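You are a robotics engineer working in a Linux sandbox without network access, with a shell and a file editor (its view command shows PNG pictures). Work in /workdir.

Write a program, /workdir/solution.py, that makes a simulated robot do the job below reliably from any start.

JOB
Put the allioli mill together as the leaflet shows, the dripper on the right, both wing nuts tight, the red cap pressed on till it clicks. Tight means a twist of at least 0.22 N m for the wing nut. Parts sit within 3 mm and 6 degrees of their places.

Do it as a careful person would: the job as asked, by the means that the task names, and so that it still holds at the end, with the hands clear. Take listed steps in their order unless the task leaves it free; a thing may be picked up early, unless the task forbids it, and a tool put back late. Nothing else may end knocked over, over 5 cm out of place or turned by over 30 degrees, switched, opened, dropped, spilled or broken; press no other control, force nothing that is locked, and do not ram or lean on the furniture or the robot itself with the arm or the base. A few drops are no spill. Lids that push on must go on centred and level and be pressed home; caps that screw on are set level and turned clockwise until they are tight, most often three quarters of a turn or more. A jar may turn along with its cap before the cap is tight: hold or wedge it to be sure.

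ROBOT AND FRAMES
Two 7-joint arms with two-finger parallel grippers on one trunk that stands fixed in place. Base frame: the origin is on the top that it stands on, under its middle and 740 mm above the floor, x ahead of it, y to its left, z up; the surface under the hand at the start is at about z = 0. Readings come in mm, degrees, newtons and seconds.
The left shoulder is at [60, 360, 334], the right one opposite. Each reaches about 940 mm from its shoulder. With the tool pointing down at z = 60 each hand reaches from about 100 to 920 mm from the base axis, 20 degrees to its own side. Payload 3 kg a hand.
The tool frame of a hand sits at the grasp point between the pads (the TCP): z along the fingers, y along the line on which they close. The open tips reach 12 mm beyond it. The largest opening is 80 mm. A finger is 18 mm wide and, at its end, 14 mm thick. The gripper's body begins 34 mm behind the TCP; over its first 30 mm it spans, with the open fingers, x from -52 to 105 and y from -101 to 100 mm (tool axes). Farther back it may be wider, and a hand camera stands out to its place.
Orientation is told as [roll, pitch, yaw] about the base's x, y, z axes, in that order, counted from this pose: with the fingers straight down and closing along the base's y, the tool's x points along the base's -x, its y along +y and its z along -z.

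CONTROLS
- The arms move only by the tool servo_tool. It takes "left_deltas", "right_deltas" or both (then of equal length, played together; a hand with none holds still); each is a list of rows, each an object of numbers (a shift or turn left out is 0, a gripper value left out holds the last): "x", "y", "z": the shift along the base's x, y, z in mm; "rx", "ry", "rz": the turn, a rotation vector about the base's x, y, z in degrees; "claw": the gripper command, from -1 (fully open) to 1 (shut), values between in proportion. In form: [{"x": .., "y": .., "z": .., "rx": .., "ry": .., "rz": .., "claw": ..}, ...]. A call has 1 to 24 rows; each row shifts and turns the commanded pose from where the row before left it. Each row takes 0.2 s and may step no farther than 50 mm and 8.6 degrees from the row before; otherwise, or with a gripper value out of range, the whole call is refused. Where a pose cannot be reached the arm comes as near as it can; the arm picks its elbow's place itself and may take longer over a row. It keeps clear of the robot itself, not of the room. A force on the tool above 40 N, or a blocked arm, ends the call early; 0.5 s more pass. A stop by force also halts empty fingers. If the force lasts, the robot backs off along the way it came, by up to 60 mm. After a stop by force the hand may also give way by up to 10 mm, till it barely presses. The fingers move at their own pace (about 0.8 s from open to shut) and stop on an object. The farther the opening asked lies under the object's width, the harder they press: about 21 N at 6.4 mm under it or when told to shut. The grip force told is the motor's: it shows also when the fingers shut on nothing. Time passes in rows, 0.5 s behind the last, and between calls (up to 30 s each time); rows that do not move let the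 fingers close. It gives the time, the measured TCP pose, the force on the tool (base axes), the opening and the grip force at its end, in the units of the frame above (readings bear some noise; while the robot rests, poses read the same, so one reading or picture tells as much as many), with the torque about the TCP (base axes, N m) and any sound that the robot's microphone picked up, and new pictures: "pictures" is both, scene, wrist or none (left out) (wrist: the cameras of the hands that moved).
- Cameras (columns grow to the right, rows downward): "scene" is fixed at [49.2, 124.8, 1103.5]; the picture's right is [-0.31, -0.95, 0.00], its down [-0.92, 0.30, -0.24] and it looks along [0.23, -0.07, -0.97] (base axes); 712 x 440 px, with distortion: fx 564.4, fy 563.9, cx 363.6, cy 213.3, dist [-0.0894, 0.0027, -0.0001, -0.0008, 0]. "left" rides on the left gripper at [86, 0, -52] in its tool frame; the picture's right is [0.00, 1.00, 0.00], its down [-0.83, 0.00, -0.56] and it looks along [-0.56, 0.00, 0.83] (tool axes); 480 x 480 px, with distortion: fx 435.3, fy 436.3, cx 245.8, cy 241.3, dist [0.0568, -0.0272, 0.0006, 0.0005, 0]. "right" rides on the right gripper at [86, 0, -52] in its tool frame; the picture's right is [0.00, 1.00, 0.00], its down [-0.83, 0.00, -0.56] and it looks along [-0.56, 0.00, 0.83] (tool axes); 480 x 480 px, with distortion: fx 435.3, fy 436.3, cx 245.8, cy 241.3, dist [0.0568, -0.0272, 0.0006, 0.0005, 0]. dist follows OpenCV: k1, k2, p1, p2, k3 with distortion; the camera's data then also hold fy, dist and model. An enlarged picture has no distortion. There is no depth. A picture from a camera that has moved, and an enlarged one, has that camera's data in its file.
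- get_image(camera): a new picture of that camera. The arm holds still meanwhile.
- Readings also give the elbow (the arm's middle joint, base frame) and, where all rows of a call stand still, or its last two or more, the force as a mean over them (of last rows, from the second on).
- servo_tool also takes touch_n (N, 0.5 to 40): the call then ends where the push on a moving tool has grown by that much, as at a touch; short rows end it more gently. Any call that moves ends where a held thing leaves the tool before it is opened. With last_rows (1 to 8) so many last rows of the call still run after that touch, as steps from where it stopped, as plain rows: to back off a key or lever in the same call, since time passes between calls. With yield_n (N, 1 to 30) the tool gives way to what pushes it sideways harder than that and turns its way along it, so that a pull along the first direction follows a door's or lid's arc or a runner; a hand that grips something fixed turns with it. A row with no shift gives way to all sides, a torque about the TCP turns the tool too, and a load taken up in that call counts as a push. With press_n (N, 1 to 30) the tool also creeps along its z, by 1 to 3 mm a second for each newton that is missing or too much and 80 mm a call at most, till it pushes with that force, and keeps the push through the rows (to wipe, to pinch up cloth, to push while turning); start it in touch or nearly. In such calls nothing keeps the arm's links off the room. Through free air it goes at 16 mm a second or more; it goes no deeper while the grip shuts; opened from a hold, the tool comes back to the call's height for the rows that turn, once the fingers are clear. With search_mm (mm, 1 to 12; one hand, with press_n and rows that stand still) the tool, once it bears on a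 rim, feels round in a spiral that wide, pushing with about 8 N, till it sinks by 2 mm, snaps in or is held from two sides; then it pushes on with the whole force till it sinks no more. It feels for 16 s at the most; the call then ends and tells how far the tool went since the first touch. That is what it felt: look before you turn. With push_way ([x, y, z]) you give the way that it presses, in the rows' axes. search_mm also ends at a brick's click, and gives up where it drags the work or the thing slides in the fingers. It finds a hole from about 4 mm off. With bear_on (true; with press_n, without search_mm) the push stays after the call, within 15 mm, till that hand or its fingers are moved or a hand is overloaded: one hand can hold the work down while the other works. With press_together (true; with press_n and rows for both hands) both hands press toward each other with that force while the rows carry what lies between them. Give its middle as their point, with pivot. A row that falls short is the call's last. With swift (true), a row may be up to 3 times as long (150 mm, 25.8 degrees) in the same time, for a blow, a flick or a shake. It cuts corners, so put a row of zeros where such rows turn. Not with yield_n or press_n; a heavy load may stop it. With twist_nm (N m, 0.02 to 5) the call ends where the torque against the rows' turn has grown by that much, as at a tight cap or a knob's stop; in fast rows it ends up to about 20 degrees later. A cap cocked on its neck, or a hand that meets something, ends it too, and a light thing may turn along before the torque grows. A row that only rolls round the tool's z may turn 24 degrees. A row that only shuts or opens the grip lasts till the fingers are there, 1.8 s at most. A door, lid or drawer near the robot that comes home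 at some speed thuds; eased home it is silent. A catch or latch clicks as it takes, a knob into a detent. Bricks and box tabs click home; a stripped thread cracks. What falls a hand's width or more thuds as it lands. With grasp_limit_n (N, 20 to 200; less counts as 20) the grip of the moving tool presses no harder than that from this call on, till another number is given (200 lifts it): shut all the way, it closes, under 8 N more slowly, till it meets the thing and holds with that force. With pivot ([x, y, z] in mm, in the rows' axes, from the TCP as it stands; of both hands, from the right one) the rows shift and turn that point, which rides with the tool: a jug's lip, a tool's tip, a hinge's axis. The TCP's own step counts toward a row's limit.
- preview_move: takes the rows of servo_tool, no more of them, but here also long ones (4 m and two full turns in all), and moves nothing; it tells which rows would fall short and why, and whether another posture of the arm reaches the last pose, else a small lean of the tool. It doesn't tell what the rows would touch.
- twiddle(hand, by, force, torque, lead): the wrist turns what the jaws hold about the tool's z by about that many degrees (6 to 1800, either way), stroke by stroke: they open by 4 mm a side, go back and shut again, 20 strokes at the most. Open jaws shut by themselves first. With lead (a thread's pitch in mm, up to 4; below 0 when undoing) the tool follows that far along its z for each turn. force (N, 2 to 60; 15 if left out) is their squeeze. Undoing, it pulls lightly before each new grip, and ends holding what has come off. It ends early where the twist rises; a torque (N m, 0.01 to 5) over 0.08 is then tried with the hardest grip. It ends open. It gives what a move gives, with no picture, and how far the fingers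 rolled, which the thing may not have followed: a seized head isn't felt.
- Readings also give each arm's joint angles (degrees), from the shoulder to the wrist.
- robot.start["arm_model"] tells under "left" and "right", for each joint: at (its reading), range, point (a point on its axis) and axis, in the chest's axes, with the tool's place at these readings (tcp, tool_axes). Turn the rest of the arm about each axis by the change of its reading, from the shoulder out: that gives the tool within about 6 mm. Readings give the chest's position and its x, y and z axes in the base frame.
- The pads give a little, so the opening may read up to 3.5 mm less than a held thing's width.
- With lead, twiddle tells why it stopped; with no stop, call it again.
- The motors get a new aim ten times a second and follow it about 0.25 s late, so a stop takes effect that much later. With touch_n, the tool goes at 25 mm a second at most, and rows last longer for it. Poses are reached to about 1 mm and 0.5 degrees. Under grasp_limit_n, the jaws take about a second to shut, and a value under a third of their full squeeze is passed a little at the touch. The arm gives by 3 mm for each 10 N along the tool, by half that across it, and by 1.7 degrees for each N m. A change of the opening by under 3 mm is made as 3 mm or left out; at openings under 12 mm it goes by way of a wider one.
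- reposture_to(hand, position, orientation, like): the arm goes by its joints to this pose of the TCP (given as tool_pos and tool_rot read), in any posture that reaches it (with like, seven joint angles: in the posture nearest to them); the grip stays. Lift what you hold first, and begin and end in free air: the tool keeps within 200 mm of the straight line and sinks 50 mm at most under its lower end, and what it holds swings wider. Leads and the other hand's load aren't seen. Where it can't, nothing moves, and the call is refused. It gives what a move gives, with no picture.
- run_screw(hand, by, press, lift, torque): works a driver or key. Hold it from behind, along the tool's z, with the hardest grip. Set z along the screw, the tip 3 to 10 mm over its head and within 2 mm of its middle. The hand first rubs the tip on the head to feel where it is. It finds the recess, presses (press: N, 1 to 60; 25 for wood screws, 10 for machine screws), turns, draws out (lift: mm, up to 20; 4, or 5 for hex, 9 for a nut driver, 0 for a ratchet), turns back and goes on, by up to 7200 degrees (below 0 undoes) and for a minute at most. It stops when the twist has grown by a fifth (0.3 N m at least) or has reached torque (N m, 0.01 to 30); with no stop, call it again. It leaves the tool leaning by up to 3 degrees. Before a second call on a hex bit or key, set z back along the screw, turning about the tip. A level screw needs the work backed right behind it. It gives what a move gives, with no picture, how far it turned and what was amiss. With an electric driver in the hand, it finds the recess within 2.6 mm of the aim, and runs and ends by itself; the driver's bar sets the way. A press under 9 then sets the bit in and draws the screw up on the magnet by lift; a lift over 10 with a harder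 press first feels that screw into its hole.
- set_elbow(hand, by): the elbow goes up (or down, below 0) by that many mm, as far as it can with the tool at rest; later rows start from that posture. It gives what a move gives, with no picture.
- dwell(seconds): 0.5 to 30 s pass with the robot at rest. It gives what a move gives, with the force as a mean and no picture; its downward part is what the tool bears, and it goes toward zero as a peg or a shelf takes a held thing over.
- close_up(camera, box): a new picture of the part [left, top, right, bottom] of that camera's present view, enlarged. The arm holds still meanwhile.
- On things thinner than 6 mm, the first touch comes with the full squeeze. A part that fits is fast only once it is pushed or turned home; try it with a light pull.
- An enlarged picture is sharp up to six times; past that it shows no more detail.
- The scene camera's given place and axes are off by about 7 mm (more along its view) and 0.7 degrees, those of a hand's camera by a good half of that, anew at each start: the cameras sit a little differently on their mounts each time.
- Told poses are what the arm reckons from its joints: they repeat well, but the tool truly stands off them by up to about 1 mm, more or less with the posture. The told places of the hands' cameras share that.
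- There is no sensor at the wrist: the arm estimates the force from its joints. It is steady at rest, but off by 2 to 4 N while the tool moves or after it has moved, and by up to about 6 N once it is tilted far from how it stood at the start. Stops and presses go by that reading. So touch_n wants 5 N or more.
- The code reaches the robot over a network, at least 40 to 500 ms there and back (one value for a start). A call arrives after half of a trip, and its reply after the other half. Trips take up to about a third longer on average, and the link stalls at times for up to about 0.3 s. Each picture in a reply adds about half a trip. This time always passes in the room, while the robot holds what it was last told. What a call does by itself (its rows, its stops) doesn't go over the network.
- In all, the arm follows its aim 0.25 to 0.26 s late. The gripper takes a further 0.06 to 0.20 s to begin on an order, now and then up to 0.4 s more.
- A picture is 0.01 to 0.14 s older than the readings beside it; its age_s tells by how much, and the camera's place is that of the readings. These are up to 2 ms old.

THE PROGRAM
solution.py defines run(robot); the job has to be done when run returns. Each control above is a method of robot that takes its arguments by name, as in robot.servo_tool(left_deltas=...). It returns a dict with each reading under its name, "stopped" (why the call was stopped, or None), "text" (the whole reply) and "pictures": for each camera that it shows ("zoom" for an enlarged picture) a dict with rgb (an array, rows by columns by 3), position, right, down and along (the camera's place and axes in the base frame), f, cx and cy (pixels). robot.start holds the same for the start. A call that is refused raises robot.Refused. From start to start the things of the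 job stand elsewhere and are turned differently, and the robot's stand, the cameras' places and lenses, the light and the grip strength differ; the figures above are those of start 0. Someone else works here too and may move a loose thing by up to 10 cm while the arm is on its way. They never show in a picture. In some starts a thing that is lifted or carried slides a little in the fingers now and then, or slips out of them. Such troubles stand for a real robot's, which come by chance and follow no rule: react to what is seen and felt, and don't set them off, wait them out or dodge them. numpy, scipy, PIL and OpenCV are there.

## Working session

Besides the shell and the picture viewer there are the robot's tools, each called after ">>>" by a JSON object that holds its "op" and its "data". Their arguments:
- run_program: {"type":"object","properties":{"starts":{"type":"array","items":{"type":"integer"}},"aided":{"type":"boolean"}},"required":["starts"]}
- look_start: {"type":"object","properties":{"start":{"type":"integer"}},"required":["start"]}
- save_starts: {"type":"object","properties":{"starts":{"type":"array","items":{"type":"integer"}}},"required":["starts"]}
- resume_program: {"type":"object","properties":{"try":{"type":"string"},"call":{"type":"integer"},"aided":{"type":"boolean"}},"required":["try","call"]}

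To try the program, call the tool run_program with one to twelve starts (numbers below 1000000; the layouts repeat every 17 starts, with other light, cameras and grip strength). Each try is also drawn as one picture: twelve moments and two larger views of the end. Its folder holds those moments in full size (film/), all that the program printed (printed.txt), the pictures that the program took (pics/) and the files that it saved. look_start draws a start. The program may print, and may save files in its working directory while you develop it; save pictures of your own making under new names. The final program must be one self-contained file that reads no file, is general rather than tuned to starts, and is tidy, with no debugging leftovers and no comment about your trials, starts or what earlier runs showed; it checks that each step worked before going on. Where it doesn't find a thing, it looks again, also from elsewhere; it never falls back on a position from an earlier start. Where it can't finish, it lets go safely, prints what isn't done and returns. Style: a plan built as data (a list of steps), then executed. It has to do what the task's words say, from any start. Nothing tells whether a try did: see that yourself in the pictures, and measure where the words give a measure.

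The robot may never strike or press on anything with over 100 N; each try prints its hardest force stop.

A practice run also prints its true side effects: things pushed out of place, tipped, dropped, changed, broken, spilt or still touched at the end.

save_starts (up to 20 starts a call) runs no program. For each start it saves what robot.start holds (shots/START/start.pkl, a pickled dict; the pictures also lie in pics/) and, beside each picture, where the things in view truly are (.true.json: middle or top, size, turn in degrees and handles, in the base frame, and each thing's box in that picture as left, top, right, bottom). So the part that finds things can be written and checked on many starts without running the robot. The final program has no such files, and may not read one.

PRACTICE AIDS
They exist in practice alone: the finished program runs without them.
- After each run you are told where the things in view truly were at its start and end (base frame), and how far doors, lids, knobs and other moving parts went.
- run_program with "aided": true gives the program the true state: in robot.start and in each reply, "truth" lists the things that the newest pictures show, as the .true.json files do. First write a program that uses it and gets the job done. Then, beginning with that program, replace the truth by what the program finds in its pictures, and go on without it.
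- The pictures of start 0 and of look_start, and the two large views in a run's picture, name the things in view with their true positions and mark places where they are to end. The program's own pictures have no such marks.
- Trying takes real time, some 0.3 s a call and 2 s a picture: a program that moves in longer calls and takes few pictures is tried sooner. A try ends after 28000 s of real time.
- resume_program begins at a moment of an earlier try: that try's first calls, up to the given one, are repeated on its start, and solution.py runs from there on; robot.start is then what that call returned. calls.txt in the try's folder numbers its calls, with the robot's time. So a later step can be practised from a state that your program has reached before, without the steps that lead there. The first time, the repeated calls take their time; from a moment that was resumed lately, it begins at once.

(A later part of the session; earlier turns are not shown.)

```bash
cd /workdir && cat src/40_vision.py src/50_arm.py
```

```text
# ------------------------------------------------------------------ vision

TABLE_TINT = np.array([0.80, 1.0, 1.19], np.float32)
# colour: (hue from, hue to, least saturation, most saturation, least brightness, most brightness)
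COLOURS = {
    'blue': (185, 235, 0.17, 1.0, 0.3, 3.0),
    'pale': (-60, 300, 0.0, 0.16, 0.8, 4.0),
    'yellow': (36, 75, 0.2, 1.0, 0.15, 4.0),
    'wood': (20, 42, 0.2, 0.62, 0.85, 4.0),
    'brown': (0, 38, 0.15, 0.75, 0.1, 0.95),
    'green': (90, 172, 0.18, 1.0, 0.1, 3.0),
    'red': (-25, 13, 0.2, 1.0, 0.3, 4.0),
}
FOUND = 0.55

Match = namedtuple('Match', 'pose support seen')


class View:
    """One picture, with the place of its camera and of the fingers that stand in its way."""

    def __init__(self, picture, mount, fingers, table=None):
        axes = np.array([picture['right'], picture['down'], picture['along']], float).T
        self.told = Pose(picture['position'], Rotation.from_matrix(axes).as_matrix())
        self.camera = self.told.nudged(mount)
        self.fingers = list(fingers)
        self.focal = np.array([picture['f'], picture.get('fy', picture['f'])], float)
        self.centre = np.array([picture['cx'], picture['cy']], float)
        self.distortion = np.array(picture.get('dist', np.zeros(5)), float)
        self.rgb = np.asarray(picture['rgb'], np.float32)
        self.size = np.array(self.rgb.shape[1::-1])
        self.image = cv2.GaussianBlur(np.sqrt(self.rgb * 255), (0, 0), 0.8)
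        dx, dy = (cv2.Sobel(self.image, cv2.CV_32F, *order, scale=1 / 8) for order in ((1, 0), (0, 1)))
        energy = (dx * dx + dy * dy).sum(2)
        self.grain = max(2.5, 2.5 * float(np.sqrt(np.median(energy))))
        lines = np.dstack([(dx * dx - dy * dy).sum(2), 2 * (dx * dy).sum(2)])
        self.lines = lines / (energy + (2 * self.grain) ** 2)[..., None]
        self.table = self.table_colour() if table is None else table
        self.masks = {}

    def table_colour(self):
        """The table serves as the grey card."""
        colours = cv2.GaussianBlur(self.rgb, (0, 0), 0.8)[::3, ::3].reshape(-1, 3)
        red, green, blue = colours.T
        table = colours[(blue > 1.2 * red) & (blue > 1.03 * green)]
        return np.median(table, 0) if len(table) > 500 else TABLE_TINT * np.median(green)

    def pixels(self, seen):
        """Pixels of points given in the camera's axes."""
        flat = np.clip(seen[..., :2] / np.maximum(seen[..., 2:], 1.0), -1.2, 1.2)
        x, y = flat[..., 0], flat[..., 1]
        square = x * x + y * y
        k1, k2, p1, p2, k3 = self.distortion
        gain = 1 + square * (k1 + square * (k2 + square * k3))
        bent = np.stack([x * gain + 2 * p1 * x * y + p2 * (square + 2 * x * x),
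                         y * gain + p1 * (square + 2 * y * y) + 2 * p2 * x * y], -1)
        return bent * self.focal + self.centre

    def project(self, points):
        return self.pixels(self.camera.local(points))

    def inside(self, pixels, margin=3):
        return ((pixels > margin) & (pixels < self.size - 1 - margin)).all(-1)

    def covered(self, points, blockers=()):
        """Which of the points are out of the picture or behind a finger or a blocker."""
        covered = ~self.inside(self.project(points)) | (self.camera.local(points)[:, 2] < 15)
        for shape, pose in self.fingers + list(blockers):
            rest = np.flatnonzero(~covered)
            covered[rest] = shape.hides(pose.local(points[rest]), pose.local(self.camera.p))
        return covered

    def mask(self, colour):
        """Where the picture has that colour; 'clear': where it is free of fingers."""
        if not self.masks:
            balanced = cv2.GaussianBlur(self.rgb, (0, 0), 0.8) * (TABLE_TINT / self.table)
            hue, saturation, value = cv2.split(cv2.cvtColor(balanced, cv2.COLOR_RGB2HSV))
            hue = np.where(hue > 300, hue - 360, hue)
            for name, (h0, h1, s0, s1, v0, v1) in COLOURS.items():
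                self.masks[name] = ((hue >= h0) & (hue <= h1) & (saturation >= s0) & (saturation <= s1)
                                    & (value >= v0) & (value <= v1)).astype(np.float32)
            self.masks['clear'] = np.ones(hue.shape, np.float32)
            for shape, pose in self.fingers:
                corners = self.project(pose(shape.points))
                cv2.fillConvexPoly(self.masks['clear'], cv2.convexHull(corners.astype(np.int32)), 0)
        return self.masks[colour]

    def edge_offsets(self, pixels, normals, reach):
        """For each pixel, the distance along its normal to the likeliest edge, and that edge's weight."""
        steps = np.arange(-reach - 1, reach + 1.01, 0.5)
        sideways = normals[:, ::-1] * (-1, 1)
        spots = pixels[:, None] + steps[:, None] * normals[:, None]
        profile = sum(sample(self.image, spots + side * sideways[:, None]) for side in (-1, 0, 1)) / 3
        slope = np.linalg.norm(profile[:, 2:] - profile[:, :-2], axis=2)
        steps = steps[2:-2]
        before, here, after = slope[:, :-2], slope[:, 1:-1], slope[:, 2:]
        merit = ((here >= before) & (here > after)) * np.sqrt(here) * np.exp(-1.2 * (steps / reach) ** 2)
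        best = np.arange(len(pixels)), merit.argmax(1)
        bend = np.minimum(before[best] - 2 * here[best] + after[best], -1e-6)
        weight = np.clip((here[best] - 0.6 * self.grain) / (3 * self.grain), 0, 1) * (merit[best] > 0)
        return steps[best[1]] + np.clip(0.25 * (before[best] - after[best]) / bend, -0.5, 0.5), weight

    def line_agreement(self, pixels, normals, blur):
        """For each column of pixels: how well its points lie on edges that run their way."""
        doubled = np.stack([normals[:, 0] ** 2 - normals[:, 1] ** 2, 2 * normals.prod(1)], 1).astype(np.float32)
        lines = sample(cv2.GaussianBlur(self.lines, (0, 0), blur), pixels, 0)
        return (1 + blur) * np.einsum('ptk,pk->t', lines, doubled) / len(pixels)


def sample(image, pixels, outside=None):
    """The image's values at a table of pixels."""
    mode = dict(borderMode=cv2.BORDER_REPLICATE) if outside is None else dict(borderValue=outside)
    return cv2.remap(image, pixels.astype(np.float32), None, cv2.INTER_LINEAR, **mode)


class Sight:
    """A shape in a view; placing gives its pose in the camera's axes for a change of the unknowns."""

    def __init__(self, view, shape, placing, blockers=(), sunk=-1.0):
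        self.view, self.shape, self.placing, self.blockers, self.sunk = view, shape, placing, blockers, sunk

    def trace(self, change):
        """The edge points that show, their pixels and their normals in the picture."""
        pose = self.placing(change)
        eye = pose.inverse().p
        points, tangents = self.shape.edges(eye)
        shown = points[:, 2] > self.sunk
        shown[shown] = ~self.view.covered((self.view.camera @ pose)(points[shown]), self.blockers)
        shown[shown] = ~self.shape.hides(points[shown], eye)
        points, tangents = points[shown], tangents[shown]
        pixels = self.view.pixels(pose(points))
        along = unit(self.view.pixels(pose(points + 0.1 * tangents)) - pixels)
        return points, pixels, along[:, ::-1] * (1, -1)

    def motion(self, change, spread, points, pixels):
        """How far each point moves in the picture when an unknown changes by its spread."""
        return np.stack([(self.view.pixels(self.placing(change + 0.01 * step)(points)) - pixels) / 0.01
                         for step in np.diag(spread)[spread > 0]], 2)

    def support(self, change):
        """The share of its edge points that lie on an edge of the picture, and their number."""
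        _, pixels, normals = self.trace(change)
        if len(pixels) < 8:
            return 0.0, len(pixels)
        offsets, weights = self.view.edge_offsets(pixels, normals, 3)
        return float(np.mean((np.abs(offsets) < 1.3) * np.minimum(1, 3 * weights))), len(pixels)


def rough_change(sights, spread):
    """The change that lays the most points on edges of their direction, found by ever finer random tries."""
    traces, none = [], np.zeros(len(spread))
    for sight in sights:
        points, pixels, normals = (part[::len(part) // 160 + 1] for part in sight.trace(none))
        if len(points) >= 8:
            traces.append((sight.view, pixels, normals, sight.motion(none, spread, points, pixels)))
    chance = np.random.default_rng(0)
    best = np.zeros((1, np.count_nonzero(spread)))
    for width in (1.0, 0.5, 0.25, 0.12, 0.06):
        count = 300 * best.shape[1]
        tries = np.vstack([best, chance.choice(best, count) + width * chance.normal(size=(count, best.shape[1]))])
        merit = np.zeros(len(tries))
        for view, pixels, normals, motion in traces:
            travel = np.linalg.norm(np.einsum('pku,pk->pu', motion, normals), axis=1).mean()
            moved = pixels[:, None] + (motion @ tries.T).transpose(0, 2, 1)
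            merit += view.line_agreement(moved, normals, max(0.8, 0.18 * width * travel)) * min(1, len(pixels) / 60)
        best = tries[np.argsort(-merit / (1 + 0.02 * (tries ** 2).sum(1)))[:30]]
    none[spread > 0] = best[0] * spread[spread > 0]
    return none


def align(sights, spread):
    """The change of the unknowns that lays the shapes on the pictures' edges.
    spread: how far each unknown is expected to be off."""
    spread = np.array(spread, float)
    free = spread > 0
    change = rough_change(sights, spread)
    for reach in (6, 4, 3, 2.5, 2.5):
        slopes, offsets, weights = [], [], []
        for sight in sights:
            points, pixels, normals = sight.trace(change)
            if len(points) >= 8:
                found = sight.view.edge_offsets(pixels, normals, reach)
                slopes.append(np.einsum('pku,pk->pu', sight.motion(change, spread, points, pixels), normals))
                offsets.append(found[0])
                weights.append(found[1] * min(1.0, 60 / len(points)))
        if not slopes:
            break
        slopes, offsets, weights = np.vstack(slopes), np.concatenate(offsets), np.concatenate(weights)
        noise, step = max(0.6, reach / 4), np.zeros(free.sum())
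        for _ in range(6):
            trust = weights / noise ** 2 / (1 + ((offsets - slopes @ step) / (1.3 * noise)) ** 2) ** 2
            step = np.linalg.solve(slopes.T @ (slopes * trust[:, None]) + np.eye(len(step)),
                                   slopes.T @ (trust * offsets) - change[free] / spread[free])
        change[free] += step * spread[free]
    return change


def fit(views, shape, pose, spread, blockers=(), sunk=-1.0, about=None):
    """The pose near the given one at which the shape matches the views; spread is in the axes of about."""
    about = about or pose
    within = about.inverse() @ pose
    sights = [Sight(view, shape, lambda change, back=view.camera.inverse(): back @ about.nudged(change) @ within,
                    blockers, sunk) for view in views]
    change = align(sights, spread)
    supports, counts = np.array([sight.support(change) for sight in sights]).T
    support = float(supports @ counts / max(counts.sum(), 40))
    return Match(about.nudged(change) @ within, support, int(counts.sum()))


def tint_share(views, colour, weight, points, pool=lambda table: table):
    """For a table of points: how far the views agree that they have (or, by the weight's sign, lack) the colour."""
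    agreed, seen = 0.03, 0.05
    for view in views:
        pixels = view.project(points)
        clear, shown = sample(view.mask('clear'), pixels, 0), sample(view.mask(colour), pixels, 0)
        agreed, seen = agreed + pool(clear * (shown if weight > 0 else 1 - shown)), seen + pool(clear)
    return agreed / seen


def blend(shares, kind):
    """From 0 to 1: how well all of a kind's colours are met."""
    weights = [abs(tint[2]) for tint in kind.tints]
    return np.exp(sum(weight * np.log(share + 0.01) for weight, share in zip(weights, shares)) / sum(weights))


def likely_places(views, kind, around, span, count, height):
    """Upright poses within span of a point at which the colours best suit that kind of thing."""
    extent = max(np.abs(points[:, :2]).max() for _, points, _ in kind.tints) * 1.42
    cell = 2.0 if extent < 100 else 3.0 if extent < 200 else 5.0
    half = int(extent / cell) + 2
    steps = np.arange(-int(span / cell) - half, int(span / cell) + half + 1) * cell
    grid = np.stack(np.meshgrid(around[0] + steps, around[1] + steps, indexing='ij'), -1)
    layers = [tint_share(views, colour, weight, np.dstack([grid, np.full(grid.shape[:2], points[0, 2] + height)]))
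              for colour, points, weight in kind.tints]
    yaws = np.arange(0, kind.period, min(20.0, 200 * cell / extent)) if kind.period else [0.0]
    size = len(steps) - 2 * half
    best, best_yaw = np.zeros((size, size), np.float32), np.zeros((size, size))
    for yaw in yaws:
        shares = []
        for layer, (_, points, _) in zip(layers, kind.tints):
            cells = np.round(points @ turn([0, 0, yaw]).T / cell).astype(int)[:, :2] + half
            shares.append(sum(layer[i:i + size, j:j + size] for i, j in cells) / len(cells))
        merit = blend(shares, kind)
        best_yaw[merit > best] = yaw
        best = np.maximum(best, merit)
    places = []
    for _ in range(count):
        i, j = np.unravel_index(best.argmax(), best.shape)
        if best[i, j] < 0.63:
            break
        places.append(Pose.upright(*grid[i + half, j + half], height, best_yaw[i, j]))
        cv2.circle(best, (int(j), int(i)), int(max(24, extent / 3) / cell), 0, -1)
    return places


def fit_turned(views, kind, pose, spread, *others, **options):
    """Fits from the given turn and from those that may be mistaken for it."""
    match = fit(views, kind.shape, pose, spread, *others, **options)
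    for angle in (angle for angle in kind.guesses if 0 < abs(angle) < 90):
        turned = fit(views, kind.shape, pose.spun(angle), (*spread[:5], abs(angle) / 4), *others, **options)
        match = turned if turned.support > match.support + 0.03 else match
    return match


def resting_spread(kind, spread):
    """How far a thing may be off that rests at a known height, give or take that many mm."""
    swing = min(15.0, 60 * spread / np.abs(kind.shape.points[:, :2]).max()) if kind.period else 0
    return (spread, spread, 1, 5, 3, swing) if kind.lying else (spread, spread, 0, 0, 0, swing)


def with_colours(match, views, kind):
    """The match, its support lowered where the colours don't suit."""
    shares = [tint_share(views, colour, weight, match.pose(points)[None], np.mean)
              for colour, points, weight in kind.tints]
    return match._replace(support=match.support * np.clip((blend(shares, kind) - 0.45) / 0.3, 0, 1))


def best_of(matches):
    return max(matches, key=lambda match: match.support)


def seek(views, kind, around, span, height=0.0, count=1, is_free=lambda pose: True):
    """The best matches of that kind of thing, resting at that height within span of a point."""
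    matches = []
    for pose in filter(is_free, likely_places(views, kind, around, span, count + 3, height)):
        fits = (fit(views, kind.shape, pose.spun(angle), resting_spread(kind, 4), sunk=kind.sunk)
                for angle in kind.guesses)
        match = best_of(with_colours(match, views, kind) for match in fits)
        if match.support > FOUND and all(match.pose.gap(other.pose)[0] > 15 for other in matches):
            matches.append(match)
    return sorted(matches, key=lambda match: -match.support)[:count]


def finger_places(tool, opening):
    return [(FINGER, tool @ Pose([0, side * opening / 2, 0], turn([0, 0, 90 - 90 * side]))) for side in (-1, 1)]


# -------------------------------------------------------------------- arms

class Trouble(Exception):
    """Something did not come off as it should."""


def rows_through(poses):
    """The servo rows that lead from the first pose through the others."""
    return [dict(zip(('x', 'y', 'z', 'rx', 'ry', 'rz'), map(float, (*(b.p - a.p), *turn_vector(b.R @ a.R.T)))))
            for a, b in zip(poses, poses[1:])]


def claw_row(width):
    return {'claw': float(np.clip(1 - width / 40, -1, 1))}


def hand_yaw(tool):
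    return heading(tool.R[:, 1]) - 90


class Hand:
    """One arm with its gripper and its camera."""
    ROWS = 24
    EASY_POSTURE = [0, -20, 0, 125, 0, 105, 0]

    def __init__(self, robot, name):
        self.robot, self.name = robot, name
        self.side = 1 if name == 'left' else -1
        chest = Pose(robot.start['chest position'], np.transpose(robot.start['chest axes']))
        self.shoulder = chest(robot.start['arm_model'][name]['point'][0])
        self.mount = np.zeros(6)
        self.home = self.berth = self.mill = self.load = self.grasp = self.grip = None
        self.clicked = False
        self.note(robot.start)
        self.aim = self.pose

    def note(self, reply):
        axes = Rotation.from_euler('xyz', reply[self.name + '_tool_rot'], degrees=True).as_matrix()
        self.pose = Pose(reply[self.name + '_tool_pos'], axes @ TOOL_DOWN)
        self.opening = reply[self.name + '_opening']
        self.elbow = np.array(reply[self.name + '_elbow'])
        self.clicked |= bool(re.search('heard:.*(snap|click)', reply['text']))
        self.reply = reply

    def has_grip(self):
        """Whether the opening fits the thing that the fingers are meant to hold."""
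        pinch = self.grasp.pinch
        return max(2.0, pinch.width - pinch.give) < self.opening < pinch.width + 4

    def wrist_turn(self, tool):
        """The hand's yaw against the arm's plane, counted from the middle of the wrist's range."""
        return wrap(hand_yaw(tool) - heading(tool.p - self.shoulder) + 45 * self.side)

    def glide(self, start, goal, step, swing):
        """Poses on the way to the goal, turning the way round that the wrist allows."""
        spin = (self.wrist_turn(goal) - self.wrist_turn(start)
                + wrap(heading(goal.p - self.shoulder) - heading(start.p - self.shoulder)))
        if start.gap(goal)[1] < 20:
            spin = wrap(spin)
        rest = turn_vector((turn(spin * UP) @ start.R).T @ goal.R)
        count = int(max(start.gap(goal)[0] / step, np.linalg.norm([spin, *rest]) / swing)) + 1
        return [Pose(start.p + share * (goal.p - start.p), turn(share * spin * UP) @ start.R @ turn(share * rest))
                for share in np.arange(1, count + 1) / count]

    def way(self, goals, step, swing):
        poses = [self.aim]
        for goal in goals:
            poses += self.glide(poses[-1], goal, step, swing)
        return poses

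    def can_reach(self, *goals):
        rows = rows_through(self.way(goals, 300, 60))
        return 'fall short' not in self.robot.preview_move(**{self.name + '_deltas': rows})['text']

    def play(self, rows, goal, **options):
        """Plays rows that end at the goal; tells why they were stopped, if they were.
        The aim is where the motors are reckoned to be sent: the hand stands a little off it, by chance."""
        for first in range(0, len(rows), self.ROWS):
            self.note(self.robot.servo_tool(**{self.name + '_deltas': rows[first:first + self.ROWS]}, **options))
            if self.reply['stopped']:
                break
        miss, angle = self.pose.gap(goal)
        self.aim = goal.towards(self.pose, 1.0 if self.reply['stopped'] or miss > 2 or angle > 2 else 0.3)
        return self.reply['stopped']

    def move(self, *goals, step=45.0):
        """Goes through the goals in free air."""
        stopped = self.play(rows_through(self.way(goals, step, 8.0)), goals[-1])
        if stopped:
            raise Trouble('the %s hand was stopped: %s' % (self.name, stopped))
        if self.pose.gap(goals[-1])[0] > 12:
            raise Trouble('the %s hand did not get there' % self.name)

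    def feel(self, goal, step, force=8.0):
        """Goes slowly to the goal; tells whether it touched something first."""
        return bool(self.play(rows_through(self.way([goal], step, 3.0)), goal, touch_n=force))

    def settle(self, goal):
        """Works off what is left of the way to a near goal."""
        for _ in range(3):
            miss, angle = self.pose.gap(goal)
            if miss < 0.6 and angle < 0.5:
                break
            self.move(goal, step=10.0)

    def press(self, force, seconds, **options):
        """Pushes straight down with that force."""
        return self.play([{'z': 0.0}] * round(seconds / 0.2), self.aim, press_n=force, push_way=[0, 0, -1], **options)

    def open_to(self, width):
        self.play([claw_row(width)], self.aim)

    def roll(self, width, goal, step, **options):
        """Sets the opening, then turns to the goal; tells why it was stopped, if it was."""
        return self.play([claw_row(width)] + rows_through(self.way([goal], 5.0, step)), goal, **options)

    def twist(self):
        """The torque that works against a clockwise turn."""
        return self.reply[self.name + '_moment'][2]

    def view(self, picture, table=None):
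        return View(picture, self.mount, finger_places(self.pose, self.opening), table)

    def look(self):
        return self.view(self.robot.get_image(camera=self.name)['pictures'][self.name])

    def look_closely(self, view, points):
        """An enlarged picture of the part of the view in which the points lie."""
        pixels = np.clip(view.project(points), 0, view.size - 1)
        half = np.clip(np.ptp(pixels, axis=0).max() / 2 + 14, 60, view.size.min() / 2 - 1)
        middle = np.clip((pixels.min(0) + pixels.max(0)) / 2, half, view.size - half)
        box = [int(edge) for edge in (*(middle - half), *(middle + half))]
        return self.view(self.robot.close_up(camera=self.name, box=box)['pictures']['zoom'], view.table)

    def elbow_swing(self):
        """How far the elbow stands beside the plane through shoulder and hand."""
        return abs(np.cross(unit((self.pose.p - self.shoulder) * (1, 1, 0)), self.elbow - self.shoulder)[2])

    def raise_elbow(self):
        self.note(self.robot.set_elbow(hand=self.name, by=400))

    def straighten(self):
        """High in free air: undoes the twist that the upper arm has gathered."""
        if abs(self.reply[self.name + '_joint angles'][2]) > 35:
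            self.note(self.robot.reposture_to(hand=self.name, position=self.reply[self.name + '_tool_pos'],
                                              orientation=self.reply[self.name + '_tool_rot'], like=self.EASY_POSTURE))
            self.aim = self.pose
```

```bash
cd /workdir && cat src/60_room.py src/80_plan.py
```

```text
# ------------------------------------------------------ room and clearance

SAFE_HEIGHT = 300.0
HOVER = 60.0
PASSING_ROOM, LEAST_ROOM = 20.0, 2.0


def face(xs, ys, z, pitch=8.0):
    return dots(*(np.linspace(*ends, int(np.ptp(ends) / pitch) + 2) for ends in (xs, ys)), z)


def shell(half_x, half_y, zs, x=0.0):
    """Points round the sides of a box."""
    xs = x - half_x, x + half_x
    return np.vstack([face(*sides, z) for z in zs for sides in (
        (xs, (-half_y, -half_y)), (xs, (half_y, half_y)), (xs[:1] * 2, (-half_y, half_y)),
        (xs[1:] * 2, (-half_y, half_y)))])


# The gripper's body, its plug box, the camera on its bracket and the wrist, in the tool's axes.
HAND_POINTS = np.unique(np.vstack([
    face((-21, 21), (-100, 100), -34), shell(25, 102, [-46]), shell(29, 102, [-60]),
    shell(33, 103, range(-76, -150, -18)),
    face((-52, -28), (-20, 20), -51), shell(12, 20, (-70, -96), -40),
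    face((72, 116), (-22, 22), -60), face((32, 116), (-22, 22), -86),
    *[hoop([47], z) for z in range(-100, -300, -32)]]), axis=0)
BALL_POINTS = np.vstack([hoop([66 * np.cos(angle)], 66 * np.sin(angle))[::3] for angle in (-1.3, -0.9, -0.45, 0)])
# The forearm as a row of balls: how far back from the wrist, and how far towards the robot's middle.
FOREARM = np.array([(0, 0), (0, 38), (0, 76), (60, 72), (120, 60), (180, 30), (240, 5)])
UPPER_ARM_LENGTH, FOREARM_LENGTH = 327.0, 393.0


def finger_points(opening):
    finger = np.vstack([face((-9, 9), (0, 14), 12, 5), face((-9, 9), (14, 14), -8, 5),
                        face((-10, 10), (27, 27), -26, 5)]) + (0, opening / 2, 0)
    return np.vstack([finger, finger * (1, -1, 1)])


def wrist_centre(hand, tool):
    """Where the forearm ends."""
    on_axis, axis = tool([0, 0, -207]), tool.R[:, 2]
    return on_axis - 88 * unit(np.cross(axis, np.cross((on_axis - hand.shoulder) * (1, 1, 0), axis)))


def forearm_points(hand, tool):
    """Points under the forearm, the elbow being up."""
    reach = wrist_centre(hand, tool) - hand.shoulder
    span, along, axis = np.linalg.norm(reach), unit(reach), tool.R[:, 2]
    cosine = (FOREARM_LENGTH ** 2 + span ** 2 - UPPER_ARM_LENGTH ** 2) / (2 * FOREARM_LENGTH * span)
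    bend = np.arccos(np.clip(cosine, -1, 1)) + np.radians(12)
    ahead = np.cos(bend) * along - np.sin(bend) * unit(UP - along[2] * along)
    left = unit(np.cross(ahead + 0.3 * unit(reach * (1, 1, 0)), axis))
    left = left if left @ np.cross(UP, along) > 0 else -left
    wrist = tool([0, 0, -207]) - 88 * np.cross(axis, left)
    return np.vstack([centre + BALL_POINTS for centre in wrist - FOREARM @ np.array([ahead, hand.side * left])])


def body_points(hand, tool):
    return np.vstack([tool(HAND_POINTS), forearm_points(hand, tool)])


def bulk_points(kind):
    """Points on the undersides of a thing's bulk."""
    return np.vstack([hoop([solid.radius, solid.radius / 2], solid.bottom, solid[:2]) if isinstance(solid, Drum)
                      else face((-solid.half[0], solid.half[0]), (-solid.half[1], solid.half[1]), -solid.half[2])
                      + solid.middle for solid in kind.bulk])


class Thing:
    """A thing in the room, where it was last seen or put; seat: where it was last meant to go."""

    def __init__(self, kind, pose, loose=False):
        self.loose, self.lost, self.seat, self.failed_tools = loose, False, None, []
        self.become(kind, pose)

    def become(self, kind, pose):
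        self.kind, self.pose = kind, pose
        extents = np.array([(np.hypot(solid.x, solid.y) + solid.radius, solid.top) if isinstance(solid, Drum) else
                            (np.hypot(*np.add(np.abs(solid.middle), solid.half)[:2]),
                             solid.middle[2] + (solid.half[1] if solid.slope else solid.half[2]))
                            for solid in kind.bulk])
        self.radius, self.height = extents.max(0)

    def near(self, points, reach):
        """Those of the points that may lie within reach of this thing."""
        points = points[points[:, 2] < self.pose.p[2] + self.height + reach]
        return points[((points[:, :2] - self.pose.p[:2]) ** 2).sum(1) < (self.radius + reach) ** 2]

    def distance(self, points):
        """From the nearest of the points to this thing's bulk, which counts as reaching down to the table."""
        local = self.pose.local(points)
        nearest = np.inf
        for solid in self.kind.bulk:
            if isinstance(solid, Drum):
                beyond = np.stack([np.hypot(local[:, 0] - solid.x, local[:, 1] - solid.y) - solid.radius,
                                   local[:, 2] - solid.top])
            else:
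                x, y, z = ((local - solid.middle) @ turn([solid.slope, 0, 0])).T
                beyond = np.stack([abs(x), abs(y), z]) - np.array(solid.half)[:, None]
            gaps = np.sqrt((np.maximum(beyond, 0) ** 2).sum(0)) + np.minimum(beyond.max(0), 0)
            nearest = gaps.min(initial=nearest)
        return nearest


class Grasp(namedtuple('Grasp', 'thing hand pinch yaw lean side offset', defaults=(0, 0, 1, 0.0))):
    """A way for a hand to take a thing. offset: of the hand's middle, along the line on which it closes."""

    def tool_at(self, pose):
        """The tool's pose, for the thing at that pose."""
        pinch, yaw = self.pinch, self.yaw + (pose.yaw if self.pinch.yaws else 0)
        tips = 12 * np.cos(np.radians(self.lean)) + 11 * abs(np.sin(np.radians(self.lean)))
        point = pose([pinch.at, 0, pinch.height]) + max(0.0, pinch.floor + tips - pinch.height) * UP
        return Pose(point + (self.side * pinch.rim + self.offset) * direction(yaw + 90),
                    turn(-self.side * pinch.slant * direction(yaw)) @ tool_axes(yaw, self.lean))

    @property
    def tool(self):
        return self.tool_at(self.thing.pose)

    @property
    def opening(self):
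        return min(80.0, self.pinch.width + 2 * (self.pinch.margin + abs(self.offset)))


class Room:
    """The things on the table and the room that they leave to the hands."""

    def __init__(self, hands):
        self.things = [Thing(ARM_FOOT, Pose(hand.shoulder * (1, 1, 0))) for hand in hands] + [Thing(MAST, Pose())]

    def add(self, kind, pose, loose=False):
        self.things.append(Thing(kind, pose, loose))
        return self.things[-1]

    def all(self, kind):
        return [thing for thing in self.things if thing.kind.name == kind.name]

    def clearance(self, points, skip=(), enough=25.0):
        for thing in self.things:
            near = () if thing in skip else thing.near(points, max(enough, 0.0))
            if len(near):
                enough = min(enough, thing.distance(near))
        return enough

    def blockers(self, around, skip=()):
        """Shapes near a point that may hide something there."""
        return [(thing.kind.shape, thing.pose) for thing in self.things
                if thing.kind.shape and thing not in skip and thing.distance(around[None]) < 130]

    def hand_room(self, hand, tool, opening, touching):
        """How much room a hand has at a pose and on its way there; the fingers may come close to some things."""
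        room = 25.0
        for pose in (backed_off(tool, back) for back in (0, 25, HOVER)):
            body = body_points(hand, pose)
            room = self.clearance(body, [hand.load], min(room, body[:, 2].min()))
            room = self.clearance(pose(finger_points(opening)), touching, room - 3) + 3
            if room < LEAST_ROOM:
                break
        return room

    def is_open(self, hand, start, goal, room=PASSING_ROOM):
        """Whether the hand and its load keep that much room to everything between two poses, and clear the table."""
        carried = finger_points(hand.opening)
        if hand.load:
            carried = np.vstack([carried, hand.grip(bulk_points(hand.load.kind))])
        sweep = (np.vstack([body_points(hand, pose), pose(carried)])
                 for pose in [start] + hand.glide(start, goal, 10 + room, 15.0))
        return all(points[:, 2].min() > room / 3 and self.clearance(points, [hand.load]) > room for points in sweep)

    def arches(self, hand, start, goal):
        """Yields waypoints that lead up, over whatever is in between and down to the goal, the lowest first."""
        for height in np.arange(min(start.p[2], goal.p[2]), SAFE_HEIGHT + 100, 20.0):
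            tops = [pose.raised(max(0.0, height - pose.p[2])) for pose in (start, goal)]
            if self.is_open(hand, *tops):
                yield [start, *tops, goal]

    def route(self, hand, goal, then=()):
        """Waypoints to the goal that the arm can follow, or None. A leaning hand may have to back out first."""
        starts, back = [hand.aim], backed_off(hand.aim, HOVER)
        if hand.load and hand.grasp.lean and self.is_open(hand, hand.aim, back, 0.5):
            starts.append(back)
        for start in starts:
            for waypoints in islice(self.arches(hand, start, goal), 2):
                if hand.can_reach(*waypoints, *then):
                    return waypoints
        return None


def backed_off(tool, distance):
    return tool.nudged([0, 0, -distance, 0, 0, 0])


def strain(hand, tool):
    """How awkward it is for an arm to go up and down at a pose: 0 when easy, above 1 when hardly possible."""
    span = np.hypot(*(wrist_centre(hand, tool) - hand.shoulder)[:2])
    across = -hand.side * (tool.p[1] - hand.shoulder[1])
    return (max(0.0, 245 - span) / 17 + max(0.0, span - 620) / 60 + max(0.0, across - 450) / 250
            + max(0.0, abs(hand.wrist_turn(tool)) - 120) / 30)


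def crowding(room):
    return np.inf if room < LEAST_ROOM else max(0.0, 20 - room) / 12 + max(0.0, 7 - room) / 2


def cheapest(offers, surcharge):
    """Yields (cost, option), the cheapest first; an offer's surcharge is worked out only once it matters."""
    priced = []
    for index, (cost, option) in enumerate(sorted(offers, key=lambda offer: offer[0]) + [(np.inf, None)]):
        while priced and priced[0][0] < cost:
            yield heapq.heappop(priced)[::2]
        if option is not None:
            heapq.heappush(priced, (cost + surcharge(option), index, option))


# -------------------------------------------------------------------- plan

Mount = namedtuple('Mount', 'name kind hand onto at depth facing twirl slack tilt finish',
                   defaults=(0.0, 2.5, 5.0, None))
Mount.__doc__ = """Fit a part. onto, at: the part that takes it (None: the base) and the place on that;
depth: how far it goes on; facing: the hand's best yaw against the base; twirl: the cost of any other turn
than the leaflet's; slack: how far it may stand proud before the finish; tilt: how far it may lean afterwards."""
Tighten = namedtuple('Tighten', 'name nut hand')
LineUp = namedtuple('LineUp', 'name crank hand')
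ACTIONS = {Mount: Fitter.mount, Tighten: Fitter.tighten, LineUp: Fitter.line_up}

PLAN = [
    Mount('mortar', MORTAR, 'left', None, (0, 0, 18), depth=7, facing=0),
    Mount('splash ring', RING, 'left', 'mortar', (0, 0, 55), depth=7, facing=0),
    Mount('bridge', BRIDGE, 'left', None, (0, 0, POST_TOP), depth=26, facing=0, twirl=np.inf),
    Mount('left wing nut', NUT, 'right', None, (-POST_X, 0, STUD_TOP - 6), depth=6, facing=90, slack=2, tilt=8),
    Tighten('left nut tight', 'left wing nut', 'right'),
    Mount('right wing nut', NUT, 'right', None, (POST_X, 0, STUD_TOP - 6), depth=6, facing=90, slack=2, tilt=8),
    Tighten('right nut tight', 'right wing nut', 'right'),
    Mount('beater', BEATER, 'right', 'bridge', (0, 0, -69), depth=83, facing=135, twirl=6),
    Mount('dripper', DRIPPER, 'right', 'bridge', (DRIPPER_X, 0, -8), depth=22, facing=180, slack=3),
    Mount('dripper lid', LID, 'right', 'dripper', (0, 0, 55), depth=7, facing=180, slack=4, finish=Fitter.press_home),
    # The crank sags towards its knob until the cap holds it down.
    Mount('crank', CRANK, 'right', 'beater', (0, 0, 143), depth=21, facing=180, twirl=np.inf, tilt=10),
    Mount('red cap', CAP, 'right', 'beater', (0, 0, 154), depth=10, facing=180, slack=5, finish=Fitter.click_on),
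    LineUp('crank to the left', 'crank', 'right'),
]


def run(robot):
    fitter, left_to_do = Fitter(robot), list(PLAN)
    try:
        fitter.survey()
        for step in PLAN:
            fitter.perform(ACTIONS[type(step)], step)
            left_to_do.pop(0)
    except fitter.mishaps as mishap:
        print(mishap)
    fitter.stand_down()
    print('Not done: ' + ', '.join(step.name for step in left_to_do) if left_to_do else 'The mill is put together.')
```

```bash
cd /workdir && sed -n 1,300p src/70_skills.py
```

```text
# ------------------------------------------------------------------ skills

CAMERA_AT, CAMERA_ALONG = np.array([86.0, 0.0, -52.0]), np.array([-0.56, 0.0, 0.83])
DOWNWARD_LEAN = 34.0
OVERVIEW_HEIGHT = 410.0
LIFT, LOOK_GAP = 12.0, 14.0
ATTEMPTS = 7
NUT_FREE, NUT_DRIVE = 52.0, 21.0  # openings: clear of the wings, and just clear of the boss
WING_LAG = 40.0                   # how far the wings trail the fingers that drive them
NUT_STOP, NUT_TIGHT = 0.45, 0.55  # N m as read; the arm's reading may be 0.2 N m too high
CRANK_PLAY = 5.0


def looking_at(point, yaw, lean, distance):
    """The tool's pose that has the hand camera look at the point."""
    axes = tool_axes(yaw, lean)
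    return Pose(point - axes @ (CAMERA_AT + distance * CAMERA_ALONG), axes)


def serves(grasp, fitting_hand):
    """Whether the thing can be fitted or turned up in that grasp, without being put down first."""
    kind = grasp.thing.kind
    return grasp.lean in grasp.pinch.leans and bool(grasp.hand is fitting_hand or kind.lying or kind.sunk > 0)


class Fitter:
    """Finds the parts, fetches them and fits them, keeping track of where everything is."""

    def __init__(self, robot):
        self.mishaps = Trouble, robot.Refused
        self.hands = {name: Hand(robot, name) for name in ('left', 'right')}
        self.room = Room(self.hands.values())
        self.base = None
        self.fitted = {}

    # ---- finding things

    def survey(self):
        """Finds the mill's base, calibrates both hand cameras on it and maps the table."""
        for hand in self.hands.values():
            hand.home = Pose([380, 320 * hand.side, OVERVIEW_HEIGHT], tool_axes(0, DOWNWARD_LEAN))
            hand.berth = hand.home.shifted((-40, 190 * hand.side, 40))
            hand.move(hand.pose.raised(max(0.0, OVERVIEW_HEIGHT - hand.pose.p[2])), hand.home)
        self.find_base()
        views = []
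        for hand in self.hands.values():
            self.calibrate(hand)
            hand.move(Pose(self.base.pose.p + (40, 0, OVERVIEW_HEIGHT), tool_axes(0, 20)))
            views.append(hand.look())
            hand.home = Pose(self.base.pose.p + (80, 300 * hand.side, OVERVIEW_HEIGHT), hand.home.R)
            self.retire(hand, hand.home)
            views.append(hand.look())
        for match in seek(views, LEAFLET, self.base.pose.p + (300, 0, 0), 260):
            self.room.add(LEAFLET, match.pose)
        for kind in (HOLDER, MORTAR, RING, BRIDGE, BEATER, DRIPPER, LID, CRANK, NUT, CAP):
            self.discover(kind, views[1::2])
            self.discover(kind, views[::2])

    def find_base(self):
        hand = self.hands['left']
        for x, y in ((360, 30), (360, 200), (360, -120), (480, 30)):
            hand.move(Pose([x, y, OVERVIEW_HEIGHT], hand.home.R))
            for match in seek([hand.look()], BASE, (x - 60, y), 240):
                self.base = self.room.add(BASE, Pose.upright(*match.pose.p, wrap(match.pose.yaw + 90, 180) - 90))
                return
        raise Trouble("the mill's base was not found")

    def calibrate(self, hand):
        """Finds how the camera sits on the hand, and where the base stands as this arm reckons."""
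        base = self.base.pose
        views = []
        for yaw, lean, distance in ((20, 15, 290), (-45, 30, 260), (-90, 0, 280), (-135, -10, 320), (-180, 10, 280)):
            hand.move(looking_at(base([0, 0, 60]), yaw * hand.side, lean, distance))
            views.append(hand.look())

        def standing(change):
            return base.nudged([*change[6:9], 0, 0, change[9]])

        sights = [Sight(view, BASE.shape, lambda change, told=view.told:
                        told.nudged(change[:6]).inverse() @ standing(change), sunk=BASE.sunk) for view in views]
        change = align(sights, (4, 4, 5, 0.5, 0.5, 0.5, 6, 6, 0.5, 1))
        if np.median([sight.support(change)[0] for sight in sights]) < FOUND:
            raise Trouble('the %s camera does not show the base clearly' % hand.name)
        hand.mount = change[:6]
        hand.mill = self.base.pose = standing(change)

    def vacancy(self, kind):
        """A test for poses at which a thing of that kind would rest on something and not inside anything."""
        others = [thing for thing in self.room.things
                  if not thing.lost and not (kind.rest and thing.kind in (HOLDER, BRIDGE_REST))]

        def is_free(pose):
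            foot = pose(kind.tints[0][1].mean(0) * (1, 1, 0))[None]
            return (all(thing.distance(foot + 5 * UP) > 3 for thing in others)
                    and (pose.p[2] in (0, kind.rest) or any(thing.distance(foot) < 1.5 for thing in others)))

        return is_free

    def discover(self, kind, views):
        """Looks for things of that kind that are not on the map yet."""
        missing = kind.count - len(self.room.all(kind))
        if not missing:
            return
        for match in seek(views, kind, self.base.pose.p, 560, kind.rest, missing, self.vacancy(kind)):
            thing = self.room.add(kind, match.pose, loose=bool(kind.pinches))
            if kind is BEATER:
                # Its turn hardly shows from afar; the paddle hangs in line with the holder.
                thing.pose = Pose.upright(*match.pose.p, (self.room.all(HOLDER) or [self.base])[0].pose.yaw)
            if kind is BRIDGE:
                self.room.add(BRIDGE_REST, match.pose.raised(-BRIDGE.rest))

    def relocate(self, thing, view, spread, close_by=False):
        """Updates a resting thing's place from the view; tells whether it is there."""
        kind = thing.kind if close_by else thing.kind._replace(guesses=())
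        match = fit_turned([view], kind, thing.pose, resting_spread(kind, spread),
                           self.room.blockers(thing.pose.p, [thing]), kind.sunk)
        if match.support > FOUND:
            thing.pose = match.pose
        return match.support > FOUND

    def identify(self, thing, view):
        """The (kind, match) that best shows a lost thing, however it lies and whatever it lies on, or None."""
        part = part_of(thing.kind)
        kinds = [lying(part, *attitude) for attitude in part.falls.attitudes] if part.falls else []
        cases = list(product(kinds + [part] * (part.sunk < 0), (0, BASE_TOP, BRIDGE_TOP)))
        if part.rest or not cases:
            cases.append((part, part.rest))
        found = [(kind, match) for kind, height in cases
                 for match in seek([view], kind, view.camera.p, 330, height, is_free=self.vacancy(kind))]
        if thing.seat:
            match = fit_turned([view], part, thing.seat, (6, 6, 4, 6, 6, 8 if part.period else 0),
                               self.room.blockers(thing.seat.p, [thing]), part.sunk)
            found.append((part, with_colours(match, [view], part._replace(tints=part.tints[:1]))))
        return max((case for case in found if case[1].support > FOUND), key=lambda case: case[1].support, default=None)

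    def search(self, thing, hand, view):
        """Looks for a lost thing in the view, and makes sure of it in an enlarged picture."""
        found = self.identify(thing, view)
        found = found and self.identify(thing, hand.look_closely(view, found[1].pose(found[0].shape.points)))
        if found:
            thing.become(found[0], found[1].pose)
        thing.lost = not found

    def refresh(self, hand, view):
        """Follows the things in view that have moved."""
        for thing in [thing for thing in self.room.things if thing.loose or thing.kind is HOLDER]:
            spots, blockers = thing.pose(thing.kind.tints[0][1]), self.room.blockers(thing.pose.p, [thing])
            if not thing.lost and view.covered(spots, blockers).mean() < 0.3:
                thing.lost = not self.relocate(thing, view, 3)
        for thing in [thing for thing in self.room.things if thing.lost]:
            self.search(thing, hand, view)

    def lookouts(self, near):
        """Hands and their poses that overlook the whole table between them, those near a point first."""
        return sorted(((hand, hand.home.shifted((x, y * hand.side, 0)))
                       for hand, x, y in product(self.hands.values(), (-60, 80), (120, -80, -260))),
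                      key=lambda lookout: np.linalg.norm(lookout[1](CAMERA_AT) - near))

    def locate(self, kind, fitting_hand):
        """The loose things of that kind. Looks from home and, while any is missing, from other places."""
        near = next((thing.pose.p for thing in self.room.all(kind) if thing.lost), fitting_hand.home.p)
        for hand, lookout in [(fitting_hand, fitting_hand.home)] + self.lookouts(near):
            self.work_with(hand)
            self.retire(hand, lookout)
            view = hand.look()
            self.refresh(hand, view)
            self.discover(kind, [view])
            things = [thing for thing in self.room.all(kind) if thing.loose and not thing.lost]
            if things and not any(thing.lost for thing in self.room.all(kind)):
                break
        if not things:
            raise Trouble('the %s was not found' % kind.name)
        return things

    # ---- keeping the arms out of each other's way

    def retire(self, hand, goal):
        """Sends the empty hand to a pose high above the table."""
        if hand.aim.gap(goal)[0] > 5:
            rise = hand.aim.raised(max(0.0, SAFE_HEIGHT - hand.aim.p[2]))
            hand.move(*(self.room.route(hand, goal) or (rise, goal)))
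            hand.straighten()

    def work_with(self, hand):
        """Has the other hand wait aside, and takes the base's place as this one reckons it."""
        for other in self.hands.values():
            if other is not hand:
                self.retire(other, other.berth)
        self.base.pose = hand.mill

    def unfold(self, hand):
        """Where the arm has had to swing its elbow aside: moves away from the shoulder and raises it again."""
        if hand.elbow_swing() > 100:
            out = hand.shoulder + 380 * unit((hand.aim.p - hand.shoulder) * (1, 1, 0))
            route = self.room.route(hand, Pose([out[0], out[1], SAFE_HEIGHT], hand.aim.R))
            if route:
                hand.move(*route, step=30.0)
                hand.raise_elbow()

    # ---- fetching

    def grasps(self, thing, fitting_hand):
        """Yields (cost, way to take the thing), the best first.
        A light thing may be taken off the hand's middle: the closing finger rakes it in."""
        offers, touching = [], [thing] + self.room.all(BRIDGE_REST) * (thing.kind is BRIDGE)
        detour = 3 if thing.kind.lying else 2
        for hand, (rank, pinch) in product(self.hands.values(), enumerate(thing.kind.pinches)):
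            for yaw, lean, side in product(pinch.yaws or range(0, 360, 15), LEANS, (1, -1) if pinch.rim else (1,)):
                grasp = Grasp(thing, hand, pinch, yaw, lean, side)
                tool = grasp.tool
                cost = (2 * strain(hand, tool) + abs(lean) / 40 + abs(hand.wrist_turn(tool)) / 900 + 0.15 * rank
                        + 0.8 * (hand is not fitting_hand) + detour * (not serves(grasp, fitting_hand))
                        + sum(np.less(tool.gap(failed), (30, 20)).all() for failed in thing.failed_tools))
                for offset in np.array([0, -1, 1, -0.5, 0.5]) * pinch.rake if pinch.rake else (0,):
                    offers.append((cost + (1.5 + abs(offset) / 30) * bool(offset), grasp._replace(offset=offset)))
        return cheapest([offer for offer in offers if offer[0] < 10],
                        lambda grasp: crowding(self.room.hand_room(grasp.hand, grasp.tool, grasp.opening, touching)))

    def approach(self, things, fitting_hand):
        """Brings the best suited hand above the handiest of the things; returns its grasp."""
        offers = heapq.merge(*(self.grasps(thing, fitting_hand) for thing in things), key=lambda offer: offer[0])
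        for _, grasp in islice(offers, 80):
            hand, tool = grasp.hand, grasp.tool
            self.work_with(hand)
            inward = 3 * unit((hand.shoulder - tool.p) * (1, 1, 0))
            route = self.room.route(hand, backed_off(tool, HOVER), then=[tool.shifted(inward), tool.raised(LIFT)])
            if route:
                hand.grasp = grasp
                hand.open_to(grasp.opening)
                hand.move(*route)
                return grasp
        raise Trouble('the %s is out of reach' % things[0].kind.name)

    def hover(self, things, fitting_hand):
        """Approaches one of the things until a look from close by bears the grasp out; returns that grasp."""
        for _ in range(4):
            grasp = self.approach(things, fitting_hand)
            thing, planned, view = grasp.thing, grasp.tool, grasp.hand.look()
            if not self.relocate(thing, view, 3, close_by=True):
                thing.failed_tools.append(planned)
                thing.lost = True
                self.search(thing, grasp.hand, view)
            elif np.less(planned.gap(grasp.tool), (3.5, 5)).all():
                return grasp
            if thing.lost:
                break
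        raise Trouble('the %s is not where it was' % thing.kind.name)

    def pick(self, grasp):
        """Takes the thing under the hand and lifts it a little."""
        thing, hand, pinch = grasp[:3]
        thing.failed_tools.append(grasp.tool)
        hand.feel(backed_off(grasp.tool, 40), 5.0)
        if hand.feel(grasp.tool, 5.0) and hand.pose.gap(grasp.tool)[0] > 2.5:
            raise Trouble('the fingers met something beside the %s' % thing.kind.name)
        self.relocate(thing, hand.look(), 1)
        hand.settle(grasp.tool)
        hand.open_to(0)
        if not hand.has_grip():
            raise Trouble('the %s is not between the fingers' % thing.kind.name)
        thing.failed_tools.pop()
        hand.load, hand.grasp, hand.grip = thing, grasp._replace(offset=0.0), hand.pose.inverse() @ thing.pose
        if not pinch.rim:
            hand.grip.p[1] -= hand.grip([pinch.at, 0, pinch.height])[1]
        hand.move(hand.aim.raised(LIFT), step=6.0)

    def turn_up(self, hand):
        """Reckons the fallen part in the hand as turned up, as far as the hand can lean the other way.
        One that cannot stand on the table is turned right up and fitted in the same grasp."""
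        thing, grasp = hand.load, hand.grasp
        part, attitude, tilt, spin = thing.kind.lying
        direct = part.sunk > 0 and tilt < 120
        swing = tilt if direct else min(tilt, max(abs(grasp.lean - lean) for lean in LEANS))
        lean = grasp.lean - np.sign(grasp.lean) * swing
        thing.become(part if swing == tilt else lying(part, tilt - swing, spin), thing.pose)
        hand.grip = hand.grip @ attitude @ (thing.kind.lying.pose.inverse() if thing.kind.lying else Pose())
        hand.grasp = grasp._replace(lean=lean, pinch=grasp.pinch._replace(leans=(lean,) * direct))

    def study_load(self, hand):
        """Measures how the held thing sits in the fingers, where it may have slid; returns the views used."""
        kind, pose, view = hand.load.kind, hand.pose @ hand.grip, hand.look()
        points = pose(kind.shape.points)
        views = [view, hand.look_closely(view, np.vstack([points, points - (LOOK_GAP + 8) * UP]))]
        about = Pose.upright(*hand.pose.p, hand_yaw(hand.pose))
        spread = (1, 1, 1, 2, 2, 3) if hand.grasp.pinch.rim else (2, 0.5, 1, 0.7, 2, 8 if kind is NUT else 1.5)
        match = fit_turned(views, kind, pose, spread, about=about)
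        slid = fit(views[:1], kind.shape, pose, np.maximum(spread, (4, 0, 4, 0, 8, 0)), about=about)
        slid = fit(views, kind.shape, slid.pose, spread, about=about)
        match = slid if slid.support > match.support + 0.04 else match
        if match.support < FOUND - 0.1:
            raise Trouble('the %s is not seen in the hand' % kind.name)
        hand.grip = hand.pose.inverse() @ match.pose
        return views

    def carry(self, hand, pose, above):
        """Brings the held thing to that height above a pose; tells whether the arm could do it."""
        tool = pose @ hand.grip.inverse()
        route = self.room.route(hand, tool.raised(above), then=[tool])
```

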